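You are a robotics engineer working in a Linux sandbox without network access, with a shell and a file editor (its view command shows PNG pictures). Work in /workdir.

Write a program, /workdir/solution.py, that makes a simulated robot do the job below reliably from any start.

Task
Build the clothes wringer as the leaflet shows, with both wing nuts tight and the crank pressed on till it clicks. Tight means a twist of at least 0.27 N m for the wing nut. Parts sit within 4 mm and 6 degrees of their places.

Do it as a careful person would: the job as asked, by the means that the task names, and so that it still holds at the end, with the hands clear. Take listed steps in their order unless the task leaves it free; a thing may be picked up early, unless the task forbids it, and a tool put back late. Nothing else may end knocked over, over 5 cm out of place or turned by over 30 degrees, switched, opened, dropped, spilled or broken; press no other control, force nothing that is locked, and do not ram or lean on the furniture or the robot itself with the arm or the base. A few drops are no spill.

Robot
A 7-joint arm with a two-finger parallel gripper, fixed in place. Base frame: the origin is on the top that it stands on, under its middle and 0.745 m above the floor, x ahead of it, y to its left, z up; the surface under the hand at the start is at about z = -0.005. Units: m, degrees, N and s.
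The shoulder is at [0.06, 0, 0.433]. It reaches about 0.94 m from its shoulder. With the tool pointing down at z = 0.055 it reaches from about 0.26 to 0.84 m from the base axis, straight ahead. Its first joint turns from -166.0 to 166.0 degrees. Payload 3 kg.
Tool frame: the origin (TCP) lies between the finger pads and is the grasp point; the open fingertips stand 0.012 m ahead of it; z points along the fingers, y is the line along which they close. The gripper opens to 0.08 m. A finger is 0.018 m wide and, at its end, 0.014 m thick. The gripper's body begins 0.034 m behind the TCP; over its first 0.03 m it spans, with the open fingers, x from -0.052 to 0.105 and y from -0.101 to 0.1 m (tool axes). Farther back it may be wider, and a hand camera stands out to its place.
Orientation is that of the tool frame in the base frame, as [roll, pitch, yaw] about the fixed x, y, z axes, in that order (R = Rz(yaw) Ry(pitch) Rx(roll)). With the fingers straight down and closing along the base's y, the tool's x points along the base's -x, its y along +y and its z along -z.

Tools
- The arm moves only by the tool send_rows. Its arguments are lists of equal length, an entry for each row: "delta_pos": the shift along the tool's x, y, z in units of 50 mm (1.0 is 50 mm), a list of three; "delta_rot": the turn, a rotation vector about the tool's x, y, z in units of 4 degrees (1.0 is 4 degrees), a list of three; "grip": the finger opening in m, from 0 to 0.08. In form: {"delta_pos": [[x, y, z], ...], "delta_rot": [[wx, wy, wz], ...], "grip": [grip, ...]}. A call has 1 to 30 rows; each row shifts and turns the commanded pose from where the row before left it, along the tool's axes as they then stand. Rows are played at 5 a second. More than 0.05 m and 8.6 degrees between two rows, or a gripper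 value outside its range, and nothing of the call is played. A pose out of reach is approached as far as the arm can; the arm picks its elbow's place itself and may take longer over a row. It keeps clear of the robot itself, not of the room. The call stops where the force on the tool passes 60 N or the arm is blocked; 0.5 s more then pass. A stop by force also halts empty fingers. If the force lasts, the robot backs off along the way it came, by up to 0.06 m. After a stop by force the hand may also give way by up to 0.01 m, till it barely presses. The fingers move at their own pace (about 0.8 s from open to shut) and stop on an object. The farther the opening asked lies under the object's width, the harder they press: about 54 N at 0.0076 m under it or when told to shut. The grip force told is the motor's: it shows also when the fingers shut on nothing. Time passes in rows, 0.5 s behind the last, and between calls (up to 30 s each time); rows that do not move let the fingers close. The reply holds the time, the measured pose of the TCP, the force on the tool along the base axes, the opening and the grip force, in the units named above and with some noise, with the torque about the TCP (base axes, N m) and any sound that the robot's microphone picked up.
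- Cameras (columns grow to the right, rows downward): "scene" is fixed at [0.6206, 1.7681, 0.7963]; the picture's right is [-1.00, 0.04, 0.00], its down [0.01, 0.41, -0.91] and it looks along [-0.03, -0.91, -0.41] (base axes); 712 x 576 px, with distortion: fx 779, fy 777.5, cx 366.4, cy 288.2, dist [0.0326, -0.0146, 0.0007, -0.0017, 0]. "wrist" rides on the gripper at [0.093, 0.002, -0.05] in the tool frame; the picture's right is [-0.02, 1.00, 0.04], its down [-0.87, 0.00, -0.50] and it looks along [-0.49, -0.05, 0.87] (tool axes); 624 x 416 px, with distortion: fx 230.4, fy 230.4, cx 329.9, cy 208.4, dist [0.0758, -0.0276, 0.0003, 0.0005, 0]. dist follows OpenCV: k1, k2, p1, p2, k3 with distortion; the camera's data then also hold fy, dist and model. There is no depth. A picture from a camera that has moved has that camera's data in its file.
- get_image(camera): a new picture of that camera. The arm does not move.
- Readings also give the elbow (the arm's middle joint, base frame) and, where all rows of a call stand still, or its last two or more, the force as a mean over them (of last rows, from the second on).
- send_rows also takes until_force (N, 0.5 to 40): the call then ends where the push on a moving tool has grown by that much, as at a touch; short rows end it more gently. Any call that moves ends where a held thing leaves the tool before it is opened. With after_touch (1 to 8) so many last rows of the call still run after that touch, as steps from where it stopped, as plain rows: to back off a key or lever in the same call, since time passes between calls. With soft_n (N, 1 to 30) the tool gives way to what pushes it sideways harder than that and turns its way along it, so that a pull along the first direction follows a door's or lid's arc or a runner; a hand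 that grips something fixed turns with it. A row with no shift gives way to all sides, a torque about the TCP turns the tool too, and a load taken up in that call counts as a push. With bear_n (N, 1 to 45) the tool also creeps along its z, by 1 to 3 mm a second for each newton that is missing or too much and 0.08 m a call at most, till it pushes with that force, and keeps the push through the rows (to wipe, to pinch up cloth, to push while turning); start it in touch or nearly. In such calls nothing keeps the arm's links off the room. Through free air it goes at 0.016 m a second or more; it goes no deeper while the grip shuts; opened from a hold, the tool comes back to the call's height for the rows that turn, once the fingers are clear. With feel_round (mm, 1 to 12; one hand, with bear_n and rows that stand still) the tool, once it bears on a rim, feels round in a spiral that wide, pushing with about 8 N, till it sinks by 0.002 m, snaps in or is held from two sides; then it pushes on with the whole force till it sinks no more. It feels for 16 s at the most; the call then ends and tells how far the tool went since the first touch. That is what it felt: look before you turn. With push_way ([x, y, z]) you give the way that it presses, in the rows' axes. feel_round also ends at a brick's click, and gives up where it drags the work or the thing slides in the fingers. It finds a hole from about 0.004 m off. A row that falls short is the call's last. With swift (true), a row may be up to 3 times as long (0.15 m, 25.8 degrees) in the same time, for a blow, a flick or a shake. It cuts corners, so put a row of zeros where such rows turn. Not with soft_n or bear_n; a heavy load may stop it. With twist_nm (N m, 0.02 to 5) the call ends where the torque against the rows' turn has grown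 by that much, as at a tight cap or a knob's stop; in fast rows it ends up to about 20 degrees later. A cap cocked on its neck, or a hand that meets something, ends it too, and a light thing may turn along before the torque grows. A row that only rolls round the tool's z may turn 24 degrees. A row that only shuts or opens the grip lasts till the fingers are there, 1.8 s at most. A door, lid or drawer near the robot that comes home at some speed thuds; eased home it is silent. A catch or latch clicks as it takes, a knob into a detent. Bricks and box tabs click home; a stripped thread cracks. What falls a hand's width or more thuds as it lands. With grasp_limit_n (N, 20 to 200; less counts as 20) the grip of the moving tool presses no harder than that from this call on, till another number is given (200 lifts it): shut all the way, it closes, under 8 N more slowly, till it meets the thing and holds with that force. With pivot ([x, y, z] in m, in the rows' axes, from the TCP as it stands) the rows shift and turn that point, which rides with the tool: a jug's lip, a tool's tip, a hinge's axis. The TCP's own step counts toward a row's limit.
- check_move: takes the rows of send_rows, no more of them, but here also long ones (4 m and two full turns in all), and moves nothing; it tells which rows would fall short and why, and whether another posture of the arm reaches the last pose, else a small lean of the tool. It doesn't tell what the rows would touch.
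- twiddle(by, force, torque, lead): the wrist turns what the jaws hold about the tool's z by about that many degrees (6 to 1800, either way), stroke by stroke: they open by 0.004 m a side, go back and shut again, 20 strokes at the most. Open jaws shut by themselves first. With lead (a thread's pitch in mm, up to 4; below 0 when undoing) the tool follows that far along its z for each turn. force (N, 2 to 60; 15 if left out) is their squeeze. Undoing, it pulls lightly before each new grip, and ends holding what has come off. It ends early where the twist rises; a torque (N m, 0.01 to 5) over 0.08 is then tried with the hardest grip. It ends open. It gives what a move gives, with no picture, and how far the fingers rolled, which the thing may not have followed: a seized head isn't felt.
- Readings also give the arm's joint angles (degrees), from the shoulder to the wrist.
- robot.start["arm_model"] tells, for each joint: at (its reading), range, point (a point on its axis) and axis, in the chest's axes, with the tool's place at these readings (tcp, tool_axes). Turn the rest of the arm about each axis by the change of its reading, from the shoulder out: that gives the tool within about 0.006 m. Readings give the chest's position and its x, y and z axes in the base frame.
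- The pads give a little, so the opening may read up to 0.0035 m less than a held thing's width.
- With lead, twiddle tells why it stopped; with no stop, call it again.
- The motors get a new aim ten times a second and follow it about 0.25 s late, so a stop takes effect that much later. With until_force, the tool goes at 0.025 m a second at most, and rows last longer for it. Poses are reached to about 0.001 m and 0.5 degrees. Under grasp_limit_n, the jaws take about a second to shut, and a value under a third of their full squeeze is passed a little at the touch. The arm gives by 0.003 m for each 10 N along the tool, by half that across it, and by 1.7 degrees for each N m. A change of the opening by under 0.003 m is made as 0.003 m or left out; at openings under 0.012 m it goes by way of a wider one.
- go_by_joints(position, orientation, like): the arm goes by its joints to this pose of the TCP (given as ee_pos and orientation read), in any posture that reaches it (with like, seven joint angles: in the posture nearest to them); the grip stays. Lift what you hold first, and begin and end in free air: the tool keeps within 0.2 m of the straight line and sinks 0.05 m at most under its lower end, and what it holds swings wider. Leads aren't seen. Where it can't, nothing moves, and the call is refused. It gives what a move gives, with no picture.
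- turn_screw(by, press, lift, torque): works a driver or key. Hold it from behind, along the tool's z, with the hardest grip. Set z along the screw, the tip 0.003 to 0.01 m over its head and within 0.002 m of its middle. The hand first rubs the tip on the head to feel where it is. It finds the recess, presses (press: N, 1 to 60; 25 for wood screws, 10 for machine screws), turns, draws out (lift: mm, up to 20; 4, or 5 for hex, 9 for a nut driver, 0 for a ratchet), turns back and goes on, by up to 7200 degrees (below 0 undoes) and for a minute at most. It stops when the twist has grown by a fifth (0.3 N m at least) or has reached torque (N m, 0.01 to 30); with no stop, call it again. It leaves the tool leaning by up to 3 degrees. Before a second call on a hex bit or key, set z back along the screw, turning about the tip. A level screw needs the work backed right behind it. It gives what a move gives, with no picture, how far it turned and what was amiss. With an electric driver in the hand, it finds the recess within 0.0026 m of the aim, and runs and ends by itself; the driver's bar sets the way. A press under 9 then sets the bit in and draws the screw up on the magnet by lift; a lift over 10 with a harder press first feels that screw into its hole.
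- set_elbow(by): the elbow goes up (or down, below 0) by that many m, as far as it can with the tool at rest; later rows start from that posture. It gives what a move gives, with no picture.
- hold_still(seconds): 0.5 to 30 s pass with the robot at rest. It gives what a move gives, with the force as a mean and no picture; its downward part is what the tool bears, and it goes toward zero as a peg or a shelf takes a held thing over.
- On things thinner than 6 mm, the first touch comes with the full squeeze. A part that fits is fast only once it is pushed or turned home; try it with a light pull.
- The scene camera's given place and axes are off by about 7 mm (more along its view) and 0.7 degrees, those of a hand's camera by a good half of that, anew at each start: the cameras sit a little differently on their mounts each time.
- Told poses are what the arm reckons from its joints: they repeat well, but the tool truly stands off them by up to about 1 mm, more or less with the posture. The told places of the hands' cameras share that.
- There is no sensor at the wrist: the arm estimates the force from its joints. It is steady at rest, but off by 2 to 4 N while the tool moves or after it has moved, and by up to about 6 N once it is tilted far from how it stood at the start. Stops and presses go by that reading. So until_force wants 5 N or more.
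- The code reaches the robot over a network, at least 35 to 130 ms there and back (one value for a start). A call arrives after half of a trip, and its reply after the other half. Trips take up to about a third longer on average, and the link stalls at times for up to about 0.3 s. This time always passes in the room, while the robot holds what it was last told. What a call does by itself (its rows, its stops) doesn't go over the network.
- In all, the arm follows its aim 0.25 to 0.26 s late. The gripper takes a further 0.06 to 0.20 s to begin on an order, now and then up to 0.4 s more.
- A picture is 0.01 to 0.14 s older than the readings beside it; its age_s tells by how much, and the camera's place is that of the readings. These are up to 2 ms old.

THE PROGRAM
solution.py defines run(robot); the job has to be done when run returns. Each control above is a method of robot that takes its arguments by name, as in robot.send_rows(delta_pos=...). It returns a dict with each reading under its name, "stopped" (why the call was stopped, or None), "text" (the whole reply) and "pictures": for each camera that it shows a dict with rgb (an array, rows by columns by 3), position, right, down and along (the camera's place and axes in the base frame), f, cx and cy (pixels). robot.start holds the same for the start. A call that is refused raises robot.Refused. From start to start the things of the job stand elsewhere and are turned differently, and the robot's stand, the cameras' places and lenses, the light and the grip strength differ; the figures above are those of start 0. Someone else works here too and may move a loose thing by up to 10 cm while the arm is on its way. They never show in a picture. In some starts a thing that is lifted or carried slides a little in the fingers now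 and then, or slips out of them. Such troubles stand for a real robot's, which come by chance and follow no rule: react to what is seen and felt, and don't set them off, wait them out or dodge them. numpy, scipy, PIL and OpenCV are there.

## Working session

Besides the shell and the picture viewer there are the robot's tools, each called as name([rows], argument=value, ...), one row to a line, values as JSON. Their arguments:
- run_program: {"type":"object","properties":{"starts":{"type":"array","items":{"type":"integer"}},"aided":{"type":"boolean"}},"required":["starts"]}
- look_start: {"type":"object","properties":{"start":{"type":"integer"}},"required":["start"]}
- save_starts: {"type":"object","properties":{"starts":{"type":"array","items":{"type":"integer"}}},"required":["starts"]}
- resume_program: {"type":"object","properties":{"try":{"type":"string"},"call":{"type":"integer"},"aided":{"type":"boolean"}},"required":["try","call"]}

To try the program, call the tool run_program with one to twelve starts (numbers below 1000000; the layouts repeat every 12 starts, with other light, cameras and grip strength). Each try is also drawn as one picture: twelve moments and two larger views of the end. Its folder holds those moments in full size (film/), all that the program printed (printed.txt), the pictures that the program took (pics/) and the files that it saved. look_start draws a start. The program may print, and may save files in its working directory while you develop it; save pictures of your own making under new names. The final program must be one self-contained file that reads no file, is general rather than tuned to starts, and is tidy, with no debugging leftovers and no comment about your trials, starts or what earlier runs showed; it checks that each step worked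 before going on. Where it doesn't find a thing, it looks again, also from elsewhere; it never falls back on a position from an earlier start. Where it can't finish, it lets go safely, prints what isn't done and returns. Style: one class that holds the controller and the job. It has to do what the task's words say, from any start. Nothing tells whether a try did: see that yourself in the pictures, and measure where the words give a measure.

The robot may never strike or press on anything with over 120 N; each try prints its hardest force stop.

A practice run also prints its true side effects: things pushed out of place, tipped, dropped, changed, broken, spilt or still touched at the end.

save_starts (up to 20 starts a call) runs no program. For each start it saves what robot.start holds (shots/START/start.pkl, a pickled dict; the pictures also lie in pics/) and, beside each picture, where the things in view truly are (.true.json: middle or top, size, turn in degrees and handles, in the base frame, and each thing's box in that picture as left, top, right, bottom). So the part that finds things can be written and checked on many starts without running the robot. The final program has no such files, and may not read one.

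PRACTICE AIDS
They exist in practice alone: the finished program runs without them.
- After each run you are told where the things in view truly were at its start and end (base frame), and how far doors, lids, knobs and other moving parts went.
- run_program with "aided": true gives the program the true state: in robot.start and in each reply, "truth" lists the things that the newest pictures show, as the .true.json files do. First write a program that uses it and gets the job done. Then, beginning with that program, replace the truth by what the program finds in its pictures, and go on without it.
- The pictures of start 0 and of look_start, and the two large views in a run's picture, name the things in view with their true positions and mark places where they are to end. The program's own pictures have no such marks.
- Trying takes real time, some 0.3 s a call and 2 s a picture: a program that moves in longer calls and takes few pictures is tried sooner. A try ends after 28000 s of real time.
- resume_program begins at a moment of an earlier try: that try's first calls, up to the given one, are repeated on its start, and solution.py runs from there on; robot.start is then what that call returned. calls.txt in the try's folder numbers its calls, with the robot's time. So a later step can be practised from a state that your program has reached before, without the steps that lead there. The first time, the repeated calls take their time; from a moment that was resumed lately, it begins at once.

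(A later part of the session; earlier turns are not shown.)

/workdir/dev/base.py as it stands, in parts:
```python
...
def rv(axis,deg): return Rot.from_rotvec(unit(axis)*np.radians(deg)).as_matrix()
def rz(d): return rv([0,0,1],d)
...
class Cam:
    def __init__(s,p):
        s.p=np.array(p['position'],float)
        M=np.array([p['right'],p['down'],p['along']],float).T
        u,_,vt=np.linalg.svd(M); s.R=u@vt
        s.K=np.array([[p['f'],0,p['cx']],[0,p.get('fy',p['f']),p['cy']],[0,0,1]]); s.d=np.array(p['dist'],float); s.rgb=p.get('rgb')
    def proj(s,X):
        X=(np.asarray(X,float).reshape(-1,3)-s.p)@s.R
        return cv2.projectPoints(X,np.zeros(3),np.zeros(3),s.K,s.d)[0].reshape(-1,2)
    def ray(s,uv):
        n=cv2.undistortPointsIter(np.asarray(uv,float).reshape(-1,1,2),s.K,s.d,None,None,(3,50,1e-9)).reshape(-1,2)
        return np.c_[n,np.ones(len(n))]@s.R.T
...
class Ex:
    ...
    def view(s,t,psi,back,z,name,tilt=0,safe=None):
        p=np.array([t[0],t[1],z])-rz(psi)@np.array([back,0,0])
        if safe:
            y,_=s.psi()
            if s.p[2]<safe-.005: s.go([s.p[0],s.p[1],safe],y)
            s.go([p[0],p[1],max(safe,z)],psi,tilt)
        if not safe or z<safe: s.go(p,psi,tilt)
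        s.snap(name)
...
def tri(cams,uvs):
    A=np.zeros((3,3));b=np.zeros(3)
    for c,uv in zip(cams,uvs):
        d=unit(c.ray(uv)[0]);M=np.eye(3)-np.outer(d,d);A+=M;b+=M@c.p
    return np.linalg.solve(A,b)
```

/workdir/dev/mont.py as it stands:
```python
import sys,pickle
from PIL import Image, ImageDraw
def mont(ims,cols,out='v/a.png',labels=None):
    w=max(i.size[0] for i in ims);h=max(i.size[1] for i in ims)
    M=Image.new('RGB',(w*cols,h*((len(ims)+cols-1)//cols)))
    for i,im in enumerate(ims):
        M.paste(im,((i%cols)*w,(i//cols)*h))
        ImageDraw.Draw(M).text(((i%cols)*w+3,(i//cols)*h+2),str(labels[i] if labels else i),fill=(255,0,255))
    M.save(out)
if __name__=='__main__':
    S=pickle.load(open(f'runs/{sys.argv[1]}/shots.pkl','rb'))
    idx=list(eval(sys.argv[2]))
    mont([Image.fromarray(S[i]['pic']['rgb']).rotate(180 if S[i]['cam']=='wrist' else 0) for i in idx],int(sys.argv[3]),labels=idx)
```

View /workdir/v/b.png

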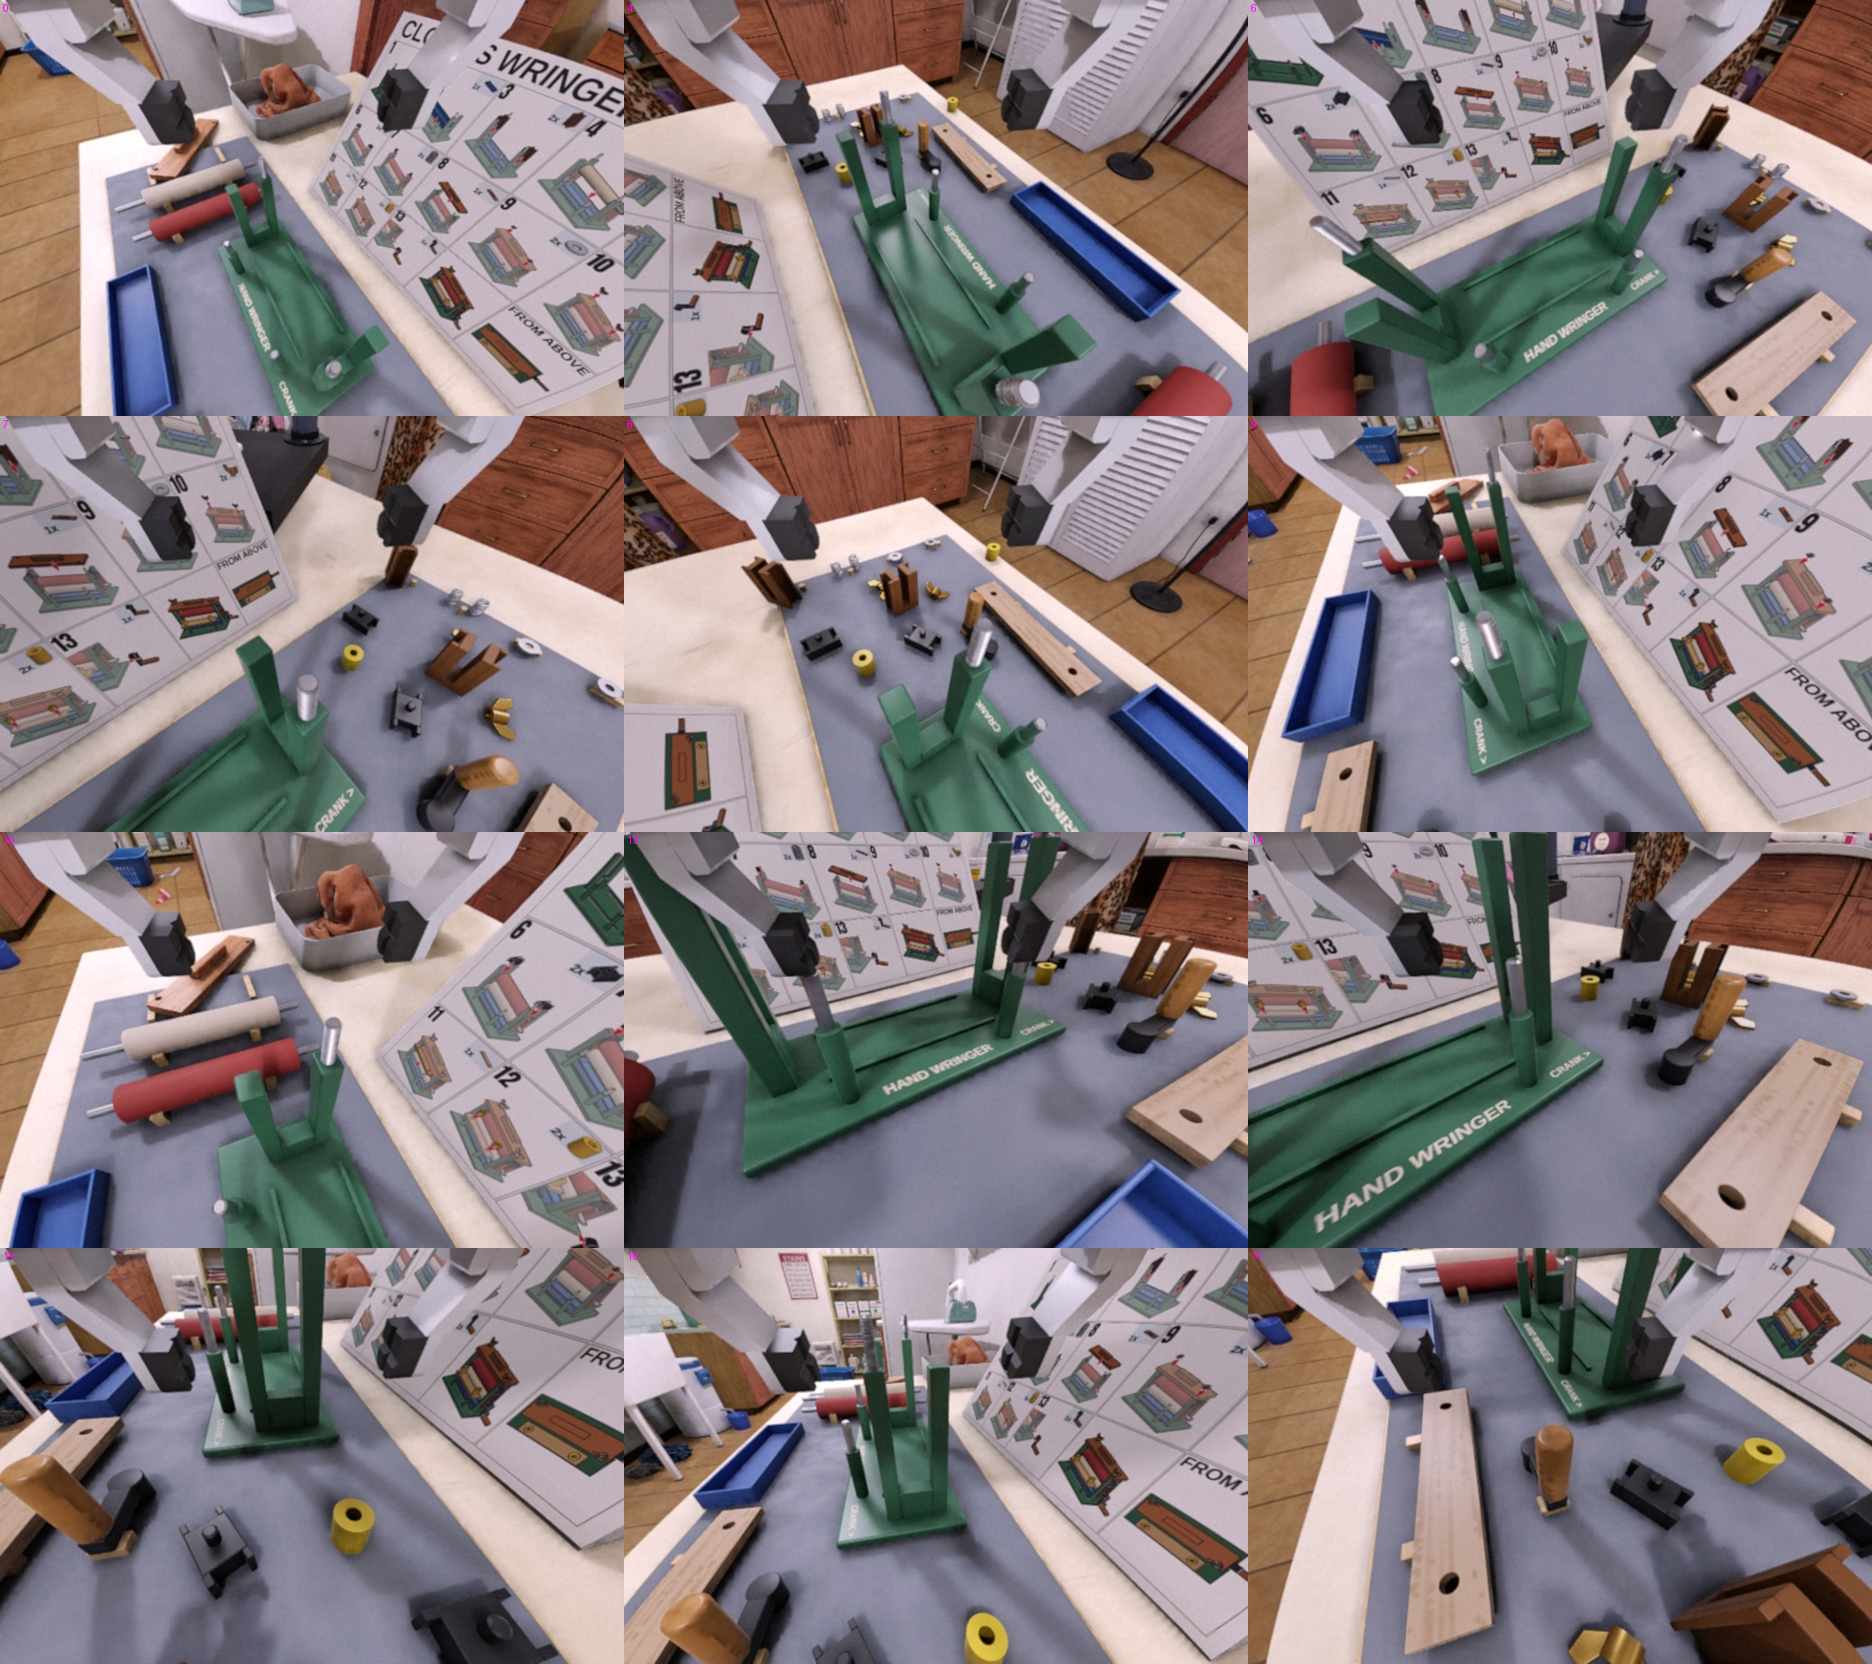

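View /workdir/v/a.png

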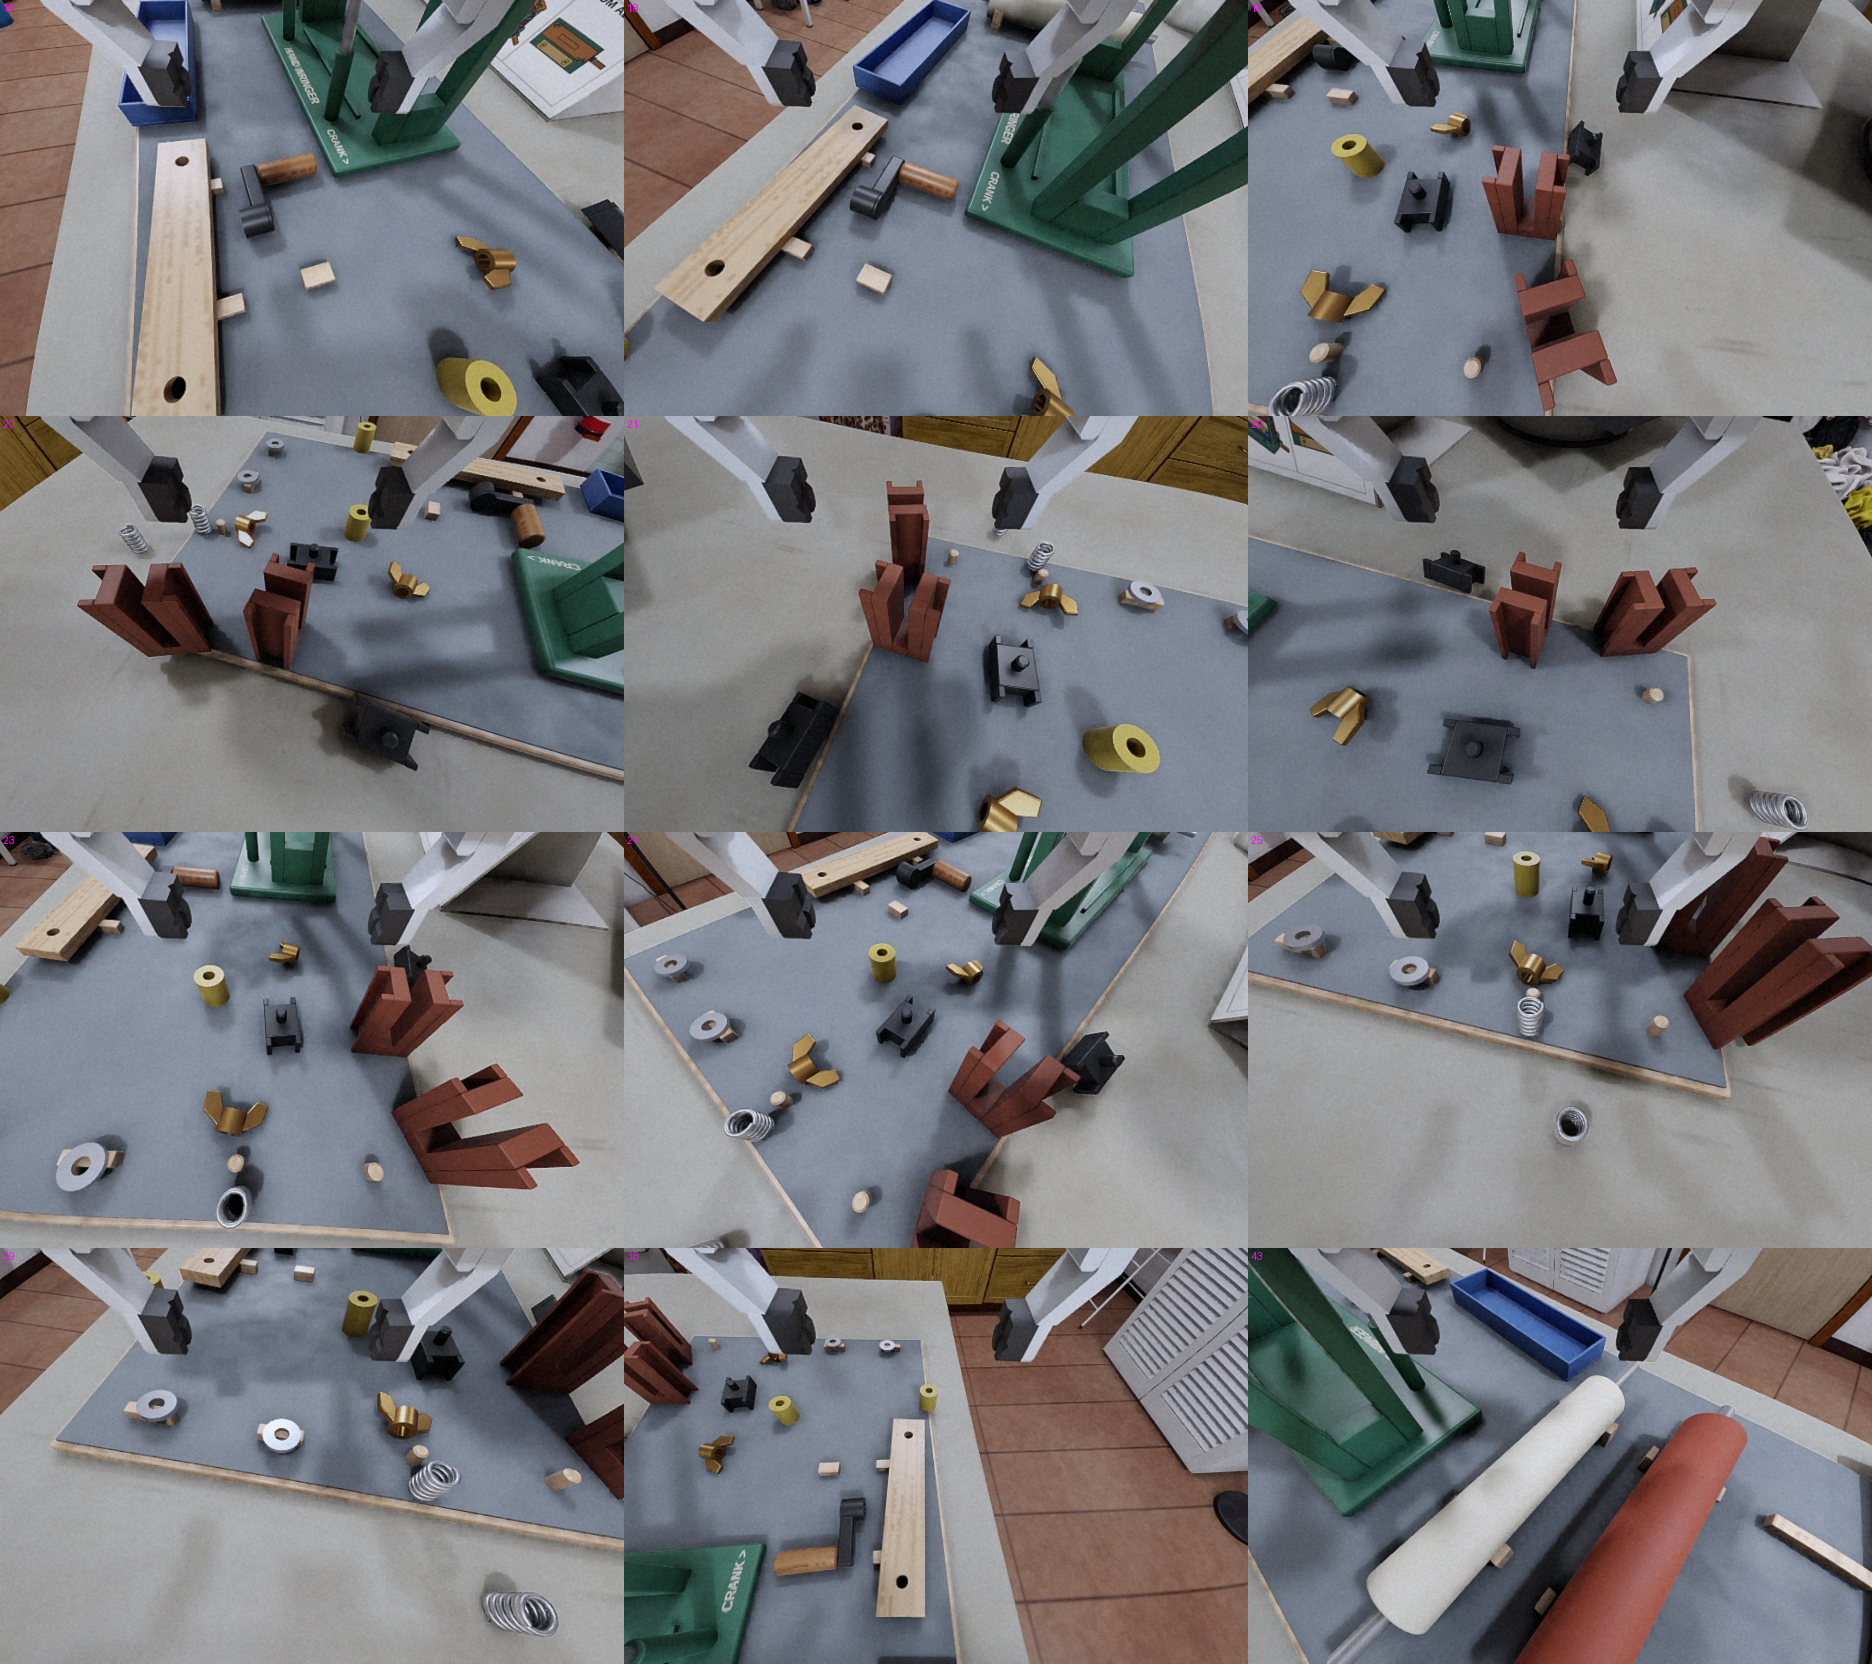

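```bash
cd /workdir; cat > dev/cal.py <<'EOF'
import sys; sys.path.insert(0,'/workdir/dev')
from base import *
from scipy.optimize import least_squares
def fk(am,q):
    R=np.eye(3);t=np.zeros(3);A=[];P=[]
    for a,p,q0,qq in zip(am['axis'],am['point'],am['at'],q):
        a=np.array(a);p=np.array(p)
        A.append(R@a);P.append(R@p+t)
        Ri=rv(a,qq-q0); t=t+R@(p-Ri@p); R=R@Ri
    o=np.array([0,0,.433])
    return R@np.array(am['tcp'])+t+o,np.array(A),np.array(P)+o
def matches(C):
    sf=cv2.SIFT_create(contrastThreshold=.02,enable_precise_upscale=True)
    K=[]
    for c in C:
        m=np.full(c.rgb.shape[:2],255,np.uint8); m[260:]=0
        k,d=sf.detectAndCompute(c.rgb,m); uv=np.array([x.pt for x in k]); r=c.ray(uv)@c.R
        K.append((r/np.linalg.norm(r,axis=1)[:,None],d))
    M=[]
    for i in range(len(C)):
        for j in range(i):
            mm=[(a.queryIdx,a.trainIdx) for a,b in cv2.BFMatcher().knnMatch(K[i][1],K[j][1],k=2) if a.distance<.7*b.distance]
            b=C[i].p-C[j].p
            if len(mm)<8 or np.linalg.norm(b)<.04: continue
            mm=np.array(mm);a=K[i][0][mm[:,0]];c=K[j][0][mm[:,1]]
            M.append(np.c_[np.full(len(a),i),np.full(len(a),j),a,c])
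    return np.vstack(M)
def calib(run,start,joints=False,sel=None):
    S=[s for s in pickle.load(open(f'runs/{run}/shots.pkl','rb')) if s['cam']=='wrist']; am=pickle.load(open(f'shots/{start%12}/start.pkl','rb'))['arm_model']
    if sel is not None: S=[S[i] for i in sel]
    C=[Cam(s['pic']) for s in S]; M=matches(C); I=M[:,0].astype(int);J=M[:,1].astype(int)
    R0=np.array([c.R for c in C]);P0=np.array([c.p for c in C]); F=[fk(am,s['q']) for s in S]
    A=np.array([f[1] for f in F]); V=np.cross(A,P0[:,None]-np.array([f[2] for f in F]))
    def poses(x):
        R=R0@Rot.from_rotvec(x[:3]).as_matrix();P=P0+R0@x[3:6]
        if len(x)>6:
            R=Rot.from_rotvec(np.einsum('nij,i->nj',A[:,1:6],x[6:11])).as_matrix()@R; P=P+np.einsum('nij,i->nj',V[:,1:6],x[6:11])
        return R,P
    def res(x,k):
        R,P=poses(x); a=np.einsum('nij,nj->ni',R[I[k]],M[k,2:5]);b=np.einsum('nij,nj->ni',R[J[k]],M[k,5:8]); t=P[I[k]]-P[J[k]]
        na=np.cross(t,a);nb=np.cross(t,b)
        return (na*b).sum(1)/np.sqrt((na**2).sum(1)+(nb**2).sum(1))*C[0].K[0,0]
    x=np.zeros(11 if joints else 6); k=np.arange(len(M)); al=k
    for th in (12,3,1.2):
        k=al[abs(res(x,al))<th]; r=least_squares(res,x,args=(k,),loss='cauchy',f_scale=th/4,x_scale=1e-3); x=r.x
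    cov=np.linalg.inv(r.jac.T@r.jac)*np.mean(r.fun**2)
    print(run,len(M),len(k),'med',np.median(abs(r.fun)).round(3),'rot',np.degrees(x[:3]).round(2),'t',(x[3:6]*1e3).round(2),'+-',(np.sqrt(np.diag(cov))[3:6]*1e3).round(2),np.degrees(x[6:]).round(3))
    R,P=poses(x)
    for c,r_,p,s in zip(C,R,P,S): c.R=r_;c.p=p;c.name=s['name'];c.tp=s['p'];c.tR=s['R'];c.opening=s['opening']
    return C
if __name__=='__main__':
    for st in (9,0):
        C=calib(f'005_start{st}',st); calib(f'005_start{st}',st,sel=range(7)); calib(f'005_start{st}',st,sel=range(7,17));calib(f'005_start{st}',st,sel=range(17,45)); C=calib(f'005_start{st}',st,True)
        pickle.dump(C,open(f'dev/cams{st}.pkl','wb'))
EOF
time python3 dev/cal.py
```

```text
005_start9 12044 3490 med 0.176 rot [ 0.13  0.29 -0.34] t [ 1.25 -1.06  8.16] +- [0.06 0.14 0.14] []
005_start9 1139 700 med 0.158 rot [ 0.23  0.17 -0.11] t [ 1.54 -0.73  8.72] +- [0.16 0.25 0.31] []
005_start9 1276 529 med 0.131 rot [ 0.18  0.35 -0.29] t [ 0.92 -0.11  6.98] +- [0.19 0.41 0.41] []
005_start9 4410 454 med 0.231 rot [ 0.19  0.41 -0.35] t [ 0.65 -9.42 19.31] +- [0.16 7.2  9.26] []
005_start9 12044 3492 med 0.171 rot [ 0.13  0.28 -0.3 ] t [ 1.31 -1.27  8.38] +- [0.07 0.17 0.15] [-0.034  0.04   0.031 -0.062 -0.03 ]
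005_start0 8716 1722 med 0.227 rot [ 0.07  0.15 -0.4 ] t [-2.25  2.89 -3.98] +- [0.07 0.23 0.31] []
005_start0 573 298 med 0.213 rot [ 0.13  0.01 -0.15] t [-1.66  3.25 -4.74] +- [0.28 0.66 0.92] []
005_start0 629 201 med 0.193 rot [ 0.29  0.19 -0.41] t [-2.55  4.77 -5.39] +- [0.43 1.24 1.46] []
005_start0 3629 259 med 0.226 rot [-0.06  0.27 -0.43] t [-2.87  5.26 -8.83] +- [0.4  4.41 7.66] []
005_start0 8716 1722 med 0.218 rot [ 0.06  0.14 -0.36] t [-2.14  2.71 -3.81] +- [0.08 0.24 0.3 ] [-0.008  0.006  0.047 -0.059 -0.043]
real	0m27.213s
user	0m37.187s
sys	0m3.327s
```

```bash
cd /workdir; mkdir -p src; cat > src/a_geom.py <<'EOF'
"""Builds the hand clothes wringer from its kit, step by step as its leaflet shows."""
from types import SimpleNamespace as Record

import cv2
import numpy as np
from scipy import ndimage
from scipy.optimize import least_squares
from scipy.spatial import ConvexHull
from scipy.spatial.transform import Rotation

MM = 0.001
EX, EY, EZ = np.eye(3)


# ---------------------------------------------------------------- poses

def unit(v):
    v = np.asarray(v, float)
    return v / (np.linalg.norm(v, axis=-1, keepdims=True) + 1e-12)


def norm(v):
    return float(np.linalg.norm(v))


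def rotation(vector):
    return cv2.Rodrigues(np.array(vector, float))[0]


def rotvec(matrix):
    return Rotation.from_matrix(matrix[:3, :3]).as_rotvec()


def pose(axes, place):
    T = np.eye(4)
    T[:3, :3], T[:3, 3] = axes, place
    return T


def shift(vector):
    return pose(np.eye(3), vector)


def at_mm(x, y, z):
    return shift(np.array([x, y, z]) * MM)


def turn(axis, degrees):
    return pose(rotation(unit(axis) * np.radians(degrees)), 0)


def inverse(T):
    return pose(T[:3, :3].T, -T[:3, 3] @ T[:3, :3])


def apply(T, points):
    return np.asarray(points, float) @ T[:3, :3].T + T[:3, 3]


def about(point, T):
    """The turn T, made about a point instead of the origin."""
    return shift(point) @ T @ shift(-np.asarray(point))


def angle(a, b):
    return float(np.degrees(np.arccos(np.clip(unit(a) @ unit(b), -1, 1))))


def turn_between(A, B):
    return float(np.degrees(np.arccos(np.clip((np.sum(A[:3, :3] * B[:3, :3]) - 1) / 2, -1, 1))))


def swing(a, b):
    """The shortest turn that takes direction a to direction b."""
    return turn(np.cross(a, b), angle(a, b))


# ---------------------------------------------------------------- solids: unions of convex pieces

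def box(x0, x1, y0, y1, z0, z1):
    return np.array([[x, y, z] for x in (x0, x1) for y in (y0, y1) for z in (z0, z1)], float)


def circle(radius, z, x=0.0, y=0.0, sides=20):
    a = (np.arange(sides) + 0.5) * 2 * np.pi / sides
    r = radius * (1 + 2.5 / sides ** 2)
    return np.c_[x + r * np.cos(a), y + r * np.sin(a), np.full(sides, float(z))]


def rod(radius, z0, z1, x=0.0, y=0.0, sides=20):
    return np.vstack([circle(radius, z, x, y, sides) for z in (z0, z1)])


def solid(pieces, holes=(), step=2.5, scale=1.0):
    """A solid from the corners of its pieces and the rims of its holes (mm), with points along its edges."""
    planes, edges, count = [], [], 0
    for corners in pieces:
        hull = ConvexHull(corners)
        faces = hull.equations
        planes.append(faces[np.unique(faces.round(4) + 0.0, axis=0, return_index=True)[1]])
        for f, (triangle, beside) in enumerate(zip(hull.simplices + count, hull.neighbors)):
            for k, g in enumerate(beside):
                if f < g and faces[f, :3] @ faces[g, :3] < 0.9999:
                    edges.append((triangle[k - 1], triangle[k - 2], faces[f, :3], faces[g, :3], False))
        count += len(corners)
    for rim, normal in holes:
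        edges += [(count + k, count + (k + 1) % len(rim), normal, normal, True) for k in range(len(rim))]
        count += len(rim)
    corners = np.vstack(list(pieces) + [rim for rim, _ in holes])
    first, second, left, right, drawn = (np.array(column) for column in zip(*edges))
    counts = np.maximum(1, np.round(np.linalg.norm(corners[second] - corners[first], axis=1) / step)).astype(int)
    edge = np.repeat(np.arange(len(edges)), counts)
    share = np.concatenate([(np.arange(n) + 0.5) / n for n in counts])[:, None]
    size = scale * MM
    a, b = corners[first[edge]] * size, corners[second[edge]] * size
    points, along, left, right = a + (b - a) * share, unit(b - a), left[edge], right[edge]
    s = Record(planes=np.vstack(planes) * [1, 1, 1, size], corners=np.vstack(pieces) * size,
               pieces=[p * size for p in pieces], starts=np.cumsum([0] + [len(p) for p in planes[:-1]]))
    s.middle = (s.corners.min(0) + s.corners.max(0)) / 2
    s.radius = np.linalg.norm(s.corners - s.middle, axis=1).max()
    filled = sum(distance(s, points + 0.2 * MM * (np.cos(t) * left + np.sin(t) * np.cross(along, left))) < 0
                 for t in (np.arange(16) + 0.5) * np.pi / 8)
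    smooth = (np.sum(left * right, 1) > 0.85) & ~drawn[edge]
    keep = drawn[edge] | np.where(smooth, filled <= 8, (filled != 8) & (filled < 15))
    s.points, s.along, s.left, s.right, s.smooth = (v[keep] for v in (points, along, left, right, smooth))
    s.src = (first[edge][keep], second[edge][keep], share[keep])  # DEV
    return s


def distance(s, points):
    """Signed distance of points from a solid, a little short of the truth near its edges."""
    heights = s.planes[:, :3] @ points.T + s.planes[:, 3:]
    return np.min([h.max(0) for h in np.split(heights, s.starts[1:])], axis=0)


def hidden(s, points, eye, slack=0.3 * MM):
    """Which of the points the solid hides from the eye (all in the solid's axes)."""
    planes = s.planes.astype(np.float32)
    near = planes[:, :3] @ points.T.astype(np.float32) + (planes[:, 3:] + np.float32(slack))
    far = (planes[:, :3] @ eye + planes[:, 3] + slack).astype(np.float32)[:, None]
    crossing = near / (near - far + np.float32(1e-12))
    enter = np.where(near > 0, np.where(far > 0, 2, crossing), 0)
    leave = np.where(far > 0, crossing, 1)
    return (np.maximum.reduceat(enter, s.starts) < np.minimum.reduceat(leave, s.starts)).any(0) & (
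        np.maximum.reduceat(enter, s.starts) < np.minimum(np.minimum.reduceat(leave, s.starts), 1)).any(0)


def edges_seen(s, eye):
    """Indices of the edge points of a solid that show from the eye (in the solid's axes)."""
    sight = eye - s.points
    left, right = np.sum(sight * s.left, 1) > 0, np.sum(sight * s.right, 1) > 0
    index = np.flatnonzero(np.where(s.smooth, left ^ right, left | right))
    return index[~hidden(s, s.points[index], eye)]
EOF
python3 - <<'EOF'
s=open('/workdir/src/a_geom.py').read()
s=s.replace("""    leave = np.where(far > 0, crossing, 1)
    return (np.maximum.reduceat(enter, s.starts) < np.minimum.reduceat(leave, s.starts)).any(0) & (
        np.maximum.reduceat(enter, s.starts) < np.minimum(np.minimum.reduceat(leave, s.starts), 1)).any(0)
""","""    leave = np.where((far > 0) & (near <= 0), crossing, 1)
    cuts = s.starts[1:]
    return np.any([a.max(0) < b.min(0) for a, b in zip(np.split(enter, cuts), np.split(leave, cuts))], axis=0)
""")
open('/workdir/src/a_geom.py','w').write(s)
EOF
python3 -c "
import sys; sys.path.insert(0,'dev')
from base import *
C=pickle.load(open('dev/cams9.pkl','rb'))
f=lambda u,v:(623-u%624,415-v%416)
F=rz(147);o=np.array([.479,.271,.009])
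def t(n,**k):
    c=[C[int(a[1:])] for a in k];uv=[f(*b) for b in k.values()];X=tri(c,uv);print(n,(F.T@(X-o)*1000/1.02).round(1),[np.linalg.norm(a.proj(X)-b).round(1) for a,b in zip(c,uv)])
t('base +X front',v15=(203,1449),v16=(837,1546),v9=(1472,773),v7=(366,793),v14=(1602,1057))
t('base +X back',v15=(340,1435),v16=(966,1525),v9=(1591,720))
t('base -X front',v13=(744,1168),v10=(219,1149))
t('stud+',v7=(307,682),v8=(985,623),v9=(1485,620),v16=(866,1318))
t('stud-',v10=(333,1022),v6=(1316,221),v4=(1026,394))
t('pin+',v8=(1040,724),v9=(1454,661),v14=(1514,958),v16=(847,1421))
t('pin-',v4=(1028,277),v10=(221,1207),v6=(1480,351))
t('pin+ shoulder',v14=(1522,1016),v16=(851,1454))
t('post+ back top',v7=(254,650),v8=(894,699),v9=(1570,633))
"
```

```text
base +X front [118.5 -70.2  10.7] [np.float64(1.4), np.float64(2.0), np.float64(2.0), np.float64(2.9), np.float64(1.1)]
base +X back [111.8  43.    4.1] [np.float64(1.7), np.float64(2.2), np.float64(0.7)]
base -X front [-131.5  -71.6    9.6] [np.float64(1.0), np.float64(0.4)]
stud+ [ 95.8 -22.2 166.7] [np.float64(2.6), np.float64(3.3), np.float64(1.6), np.float64(1.4)]
stud- [-112.    18.5  166.6] [np.float64(0.7), np.float64(1.1), np.float64(2.2)]
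pin+ [ 59.6 -53.5  93.3] [np.float64(1.3), np.float64(2.0), np.float64(0.8), np.float64(1.5)]
pin- [-74.4 -55.4  90. ] [np.float64(0.3), np.float64(0.9), np.float64(0.7)]
pin+ shoulder [ 60.4 -54.9  62.1] [np.float64(1.5), np.float64(0.9)]
post+ back top [ 95.9  18.9 138.8] [np.float64(2.1), np.float64(3.0), np.float64(1.8)]
```

```bash
cd /workdir; cat > src/c_vision.py <<'EOF'


# ---------------------------------------------------------------- pictures

def make_view(picture):
    """A picture with its camera: T takes camera axes to the base frame."""
    u, _, vt = np.linalg.svd(np.array([picture[k] for k in ("right", "down", "along")], float).T)
    K = np.array([[picture["f"], 0, picture["cx"]], [0, picture.get("fy", picture["f"]), picture["cy"]], [0, 0, 1]])
    rgb = np.ascontiguousarray(picture["rgb"], np.uint8)
    root = np.sqrt(cv2.GaussianBlur(rgb.astype(np.float32), (0, 0), 0.6) + 12) * 20
    mix = np.float32([[0.33, 0.34, 0.33], [0.9, -0.9, 0], [0.4, 0.4, -0.8]])
    told = pose(u @ vt, picture["position"])
    return Record(rgb=rgb, tone=cv2.transform(root, mix), told=told, T=told, K=K, f=float(picture["f"]),
                  dist=np.array(picture.get("dist", np.zeros(5)), float), free=np.ones(rgb.shape[:2], bool))


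def project(view, points):
    """Pixels of points in the base frame; those out of the camera's sight fall far outside the picture."""
    c = (np.asarray(points) - view.T[:3, 3]) @ view.T[:3, :3]
    depth = np.maximum(c[..., 2], 1e-4)
    x, y = c[..., 0] / depth, c[..., 1] / depth
    r = np.minimum(x * x + y * y, 4.0)
    k1, k2, p1, p2, k3 = view.dist
    radial = 1 + r * (k1 + r * (k2 + r * k3)) + (r < 4) * 2 * (p1 * y + p2 * x)
    return np.stack([(x * radial + p2 * r) * view.K[0, 0] + view.K[0, 2],
                     (y * radial + p1 * r) * view.K[1, 1] + view.K[1, 2]], -1)


def camera_rays(view, pixels):
    flat = cv2.undistortPointsIter(np.asarray(pixels, float).reshape(-1, 1, 2), view.K, view.dist, None, None,
                                   (cv2.TERM_CRITERIA_COUNT, 20, 0)).reshape(-1, 2)
    return unit(np.c_[flat, np.ones(len(flat))])


def in_sight(view, pixels, margin=4):
    """Which pixels lie in the picture and are not covered by the hand."""
    h, w = view.free.shape
    u, v = pixels[..., 0], pixels[..., 1]
    inside = (u > margin) & (v > margin) & (u < w - 1 - margin) & (v < h - 1 - margin)
    return inside & view.free[np.clip(v + 0.5, 0, h - 1).astype(int), np.clip(u + 0.5, 0, w - 1).astype(int)]


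def sample(image, pixels):
    grid = np.clip(pixels, -9, 9999).astype(np.float32).reshape(len(pixels), -1, 2)
    values = cv2.remap(image, grid, None, cv2.INTER_LINEAR, borderMode=cv2.BORDER_REPLICATE)
    return values.reshape(pixels.shape[:-1] + image.shape[2:])


def unblocked(view, points, others):
    """Which points none of the other (solid, pose) pairs hides."""
    eye, clear = view.T[:3, 3], np.ones(len(points), bool)
    reach = np.linalg.norm(points - eye, axis=1)
    rays = (points - eye) / reach[:, None]
    for s, T in others:
        middle = apply(T, s.middle) - eye
        ahead = rays @ middle
        near = clear & (middle @ middle - ahead ** 2 < s.radius ** 2) & (ahead < reach + s.radius)
        if near.any():
            back = inverse(T)
            clear[near] = ~hidden(s, apply(back, points[near]), apply(back, eye))
    return clear


def outline(s, T, view, others=()):
    """The edge points of a solid at pose T that a view shows: indices, places, pixels and normals in the picture."""
    index = edges_seen(s, apply(inverse(T), view.T[:3, 3]))
    points = apply(T, s.points[index])
    pixels = project(view, points)
    tangent = project(view, points + s.along[index] @ T[:3, :3].T * MM) - pixels
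    per_mm = view.f * MM / np.linalg.norm(points - view.T[:3, 3], axis=1)
    keep = in_sight(view, pixels) & (np.linalg.norm(tangent, axis=1) > 0.25 * per_mm)
    keep[keep] = unblocked(view, points[keep], others)
    return index[keep], points[keep], pixels[keep], unit(tangent[keep, ::-1] * [1, -1])


def steps_across(view, pixels, normals, reach, count=3):
    """Offsets (px) and heights of the strongest steps in the picture across each edge point."""
    offsets = np.arange(-reach - 1.25, reach + 1.3, 0.5)
    line = pixels[:, None] + normals[:, None] * offsets[:, None]
    side = (normals[:, ::-1] * [-1.3, 1.3])[:, None]
    profile = sum(sample(view.tone, line + side * k) for k in (-1, 0, 1)) / 3
    slope = np.linalg.norm(profile[:, 3:] - profile[:, :-3], axis=2)
    before, here, after = slope[:, :-2], slope[:, 1:-1], slope[:, 2:]
    height = np.where((here > before) & (here >= after), here, 0)
    place = offsets[1:-4] + 0.75 + 0.25 * (after - before) / np.maximum(2 * here - before - after, 1e-3) * (height > 0)
    best = np.argsort(-height, axis=1)[:, :count]
    return np.take_along_axis(place, best, 1), np.take_along_axis(height, best, 1)


def edge_terms(s, T, view, sigma, others=()):
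    """For each visible edge point: its place, the picture's steps near it and its pixels of shift per metre."""
    index, points, pixels, normals = outline(s, T, view, others)
    if len(index) < 4:
        return None
    place, height = steps_across(view, pixels, normals, np.ceil(2.2 * sigma + 0.5))
    moved = project(view, points[:, None] + np.eye(3) * 1e-5) - pixels[:, None]
    return Record(index=index, points=points, pixels=pixels, normals=normals, place=place,
                  trust=height ** 2 / (height ** 2 + 12.0 ** 2), gain=np.einsum("nij,nj->ni", moved, normals) / 1e-5)


def match_steps(place, trust, moved, sigma):
    """Softly assigns edge points to steps: weight and offset for each point."""
    w = trust * np.exp(-0.5 * ((place - moved[:, None]) / sigma) ** 2)
    total = w.sum(1)
    return total / (total + 0.25), (w * place).sum(1) / (total + 1e-9)
EOF
cat > dev/dims.py <<'EOF'
import sys,pickle; sys.path.insert(0,'/workdir/dev')
import base
from mont import mont, Image
exec(open('/workdir/src/a_geom.py').read()); exec(open('/workdir/src/c_vision.py').read())
np.set_printoptions(precision=2,suppress=True,linewidth=200)
def views_of(C):
    V=[]
    for c in C:
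        v=make_view(dict(rgb=c.rgb,right=c.R[:,0],down=c.R[:,1],along=c.R[:,2],position=c.p,f=c.K[0,0],fy=c.K[1,1],cx=c.K[0,2],cy=c.K[1,2],dist=c.d)); v.name=c.name; v.tool=pose(c.tR,c.tp); v.opening=c.opening
        v.free[265:,:240]=False; v.free[265:,420:]=False; V.append(v)
    return V
def draw(s,T,v,size=300,pad=1.1,centre=None,rad=None,dots=True,others=()):
    c=apply(T,s.middle) if centre is None else centre; uv=project(v,c); r=(rad or s.radius)*pad*v.f/((c-v.T[:3,3])@v.T[:3,2]); z=size/(2*r)
    M=np.array([[-z,0,size/2+uv[0]*z],[0,-z,size/2+uv[1]*z]]); im=cv2.warpAffine(v.rgb,M,(size,size),flags=cv2.INTER_CUBIC)
    im=(255*(im/255.)**.75).astype(np.uint8)
    if dots:
        _,_,px,n=outline(s,T,v,others)
        for p,q in zip(px@M[:,:2].T+M[:,2],n):
            t=np.array([-q[1],q[0]])*1.2; cv2.line(im,tuple(((p-t)*16).astype(int)),tuple(((p+t)*16).astype(int)),(255,0,255),1,cv2.LINE_AA,4)
    return Image.fromarray(im)
def fitdims(build,P,free,inst,sigmas=(4,3,2,1.5,1,.7,.6,.6),handeye=False,scale_free=False):
    """inst: list of Record(T,views,scale). build(P)->(pieces,holes)."""
    for sg in sigmas:
        pc,ho=build(Record(**P)); c0=np.vstack(pc+[h for h,_ in ho]); D=[]
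        for k in free:
            a,b=build(Record(**{**P,k:P[k]+.01})); D.append((np.vstack(a+[h for h,_ in b])-c0)/.01*MM)
        n=len(free)+13*len(inst); Js=[];Pl=[];Tr=[]
        for i,o in enumerate(inst):
            s=solid(pc,ho,step=getattr(o,'step',2),scale=o.scale); o.s=s; f,g,sh=s.src; mid=apply(o.T,s.middle); o.mid=mid
            for v in o.views:
                e=edge_terms(s,o.T,v,sg,getattr(o,'others',()))
                if e is None: continue
                J=np.zeros((len(e.index),n))
                for k,d in enumerate(D):
                    dd=(d[f]*(1-sh)+d[g]*sh)[e.index]@o.T[:3,:3].T*o.scale; J[:,k]=(dd*e.gain).sum(1)
                b=len(free)+13*i; J[:,b:b+3]=e.gain*MM; J[:,b+3:b+6]=np.cross(e.points-mid,e.gain)*.01
                if handeye:
                    J[:,b+6:b+9]=-e.gain@v.T[:3,:3]*MM; J[:,b+9:b+12]=-np.cross(e.points-v.T[:3,3],e.gain)@v.T[:3,:3]*.003
                if scale_free and (i>0 or not free): J[:,b+12]=((e.points-o.T[:3,3])*e.gain).sum(1)*.003
                Js.append(J);Pl.append(e.place);Tr.append(e.trust)
        J=np.vstack(Js);Pl=np.vstack(Pl);Tr=np.vstack(Tr);x=np.zeros(n)
        reg=np.ones(n)*.3; reg[:len(free)]=max(1,20*(sg-1)**2*3)
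        for it in range(6):
            w,r=match_steps(Pl,Tr,J@x,sg); x=np.linalg.solve((J.T*w)@J+np.diag(reg),J.T@(w*r))
        for k,name in enumerate(free): P[name]=P[name]+float(x[k])
        for i,o in enumerate(inst):
            b=len(free)+13*i; o.T=shift(x[b:b+3]*MM)@about(o.mid,pose(rotation(x[b+3:b+6]*.01),0))@o.T; o.scale*=1+x[b+12]*.003
            if handeye:
                for v in getattr(o,'allviews',o.views): v.T=v.T@pose(rotation(x[b+9:b+12]*.003),x[b+6:b+9]*MM)
    print('w',w.mean().round(3),'rms',np.sqrt((w*(r-J@x)**2).sum()/w.sum()).round(3),{k:round(P[k],2) for k in free},[round(float(o.scale),4) for o in inst])
    for o in inst: o.s=solid(*build(Record(**P)),step=getattr(o,'step',2),scale=o.scale)
    return P
EOF
cat > dev/d_frame.py <<'EOF'
from dims import *
V9=views_of(pickle.load(open('dev/cams9.pkl','rb')));V0=views_of(pickle.load(open('dev/cams0.pkl','rb')))
def frame(p):
    L=[box(-p.bx,p.bx,p.by0,p.by1,0,p.bz)]
    for s in(1,-1):
        L+=[box(s*p.px0,s*p.px1,t*p.py0,t*p.py1,p.bz,p.pz) for t in(1,-1)]
        L+=[box(s*p.px0,s*p.px1,-p.py0,p.py0,p.bz,p.sill),rod(p.sr,p.pz,p.sz,s*p.sx,-s*p.sy),rod(p.gr,p.bz,p.gz,s*p.gx,p.gy),rod(p.nr,p.gz,p.nz,s*p.gx,p.gy),box(-p.rx,p.rx,s*p.ry0,s*p.ry1,p.bz,p.rz)]
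    return L,[]
P=dict(bx=125,by0=-70,by1=45,bz=9,px0=97,px1=111,py0=14,py1=27,pz=140,sill=32,sr=4,sz=167,sx=104,sy=20.5,gr=6,gz=62,gx=67,gy=-53,nr=3.5,nz=91,rx=75,ry0=28,ry1=31,rz=12)
I=[Record(T=pose(base.rz(147),[.479,.271,.009])@at_mm(-8,-2,0),views=V9[:18]+V9[37:],allviews=V9,scale=1.02,step=4)]
fitdims(frame,P,[],I,sigmas=(5,4,3,2))
fitdims(frame,P,list(P),I,sigmas=(3,2,2,1.5,1,1))
fitdims(frame,P,list(P),I,sigmas=(1.5,1,.7,.6,.6),handeye=True)
c=np.array([0.678,-0.04,0.004])+base.rz(125)@(base.rz(147).T@np.array([.479-.686,.271-.211,0]))*.98
I.append(Record(T=pose(base.rz(125),c)@at_mm(-8,-2,0),views=V0[:19]+V0[37:],allviews=V0,scale=1.0,step=4))
fitdims(frame,P,[],I[1:],sigmas=(10,8,6,5,4,3,2))
fitdims(frame,P,list(P),I,sigmas=(2,1.5,1,.7,.6,.6),handeye=True,scale_free=True)
for o in I:
    d=inverse(o.views[0].told)@o.views[0].T; print(d[:3,3]*1e3,np.degrees(rotvec(d)),o.T[:3,3]*1e3,np.degrees(Rotation.from_matrix(o.T[:3,:3]).as_euler('xyz')))
pickle.dump(dict(T9=[v.T for v in V9],T0=[v.T for v in V0],F=[o.T for o in I]),open('dev/fr.pkl','wb'))
mont([draw(I[0].s,I[0].T,V9[6],600,.9),draw(I[0].s,I[0].T,V9[9],600,1.),draw(I[1].s,I[1].T,V0[13],600,.8)],3)
EOF
time PYTHONPATH=dev python3 dev/d_frame.py
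```

```text
Traceback (most recent call last):
  File "/workdir/dev/d_frame.py", line 1, in <module>
    from dims import *
  File "/workdir/dev/dims.py", line 2, in <module>
    import base
  File "/workdir/dev/base.py", line 1, in <module>
    import numpy as np, cv2, pickle, time, os, sys
ModuleNotFoundError: No module named 'cv2'

real	0m0.108s
user	0m0.142s
sys	0m0.030s
```

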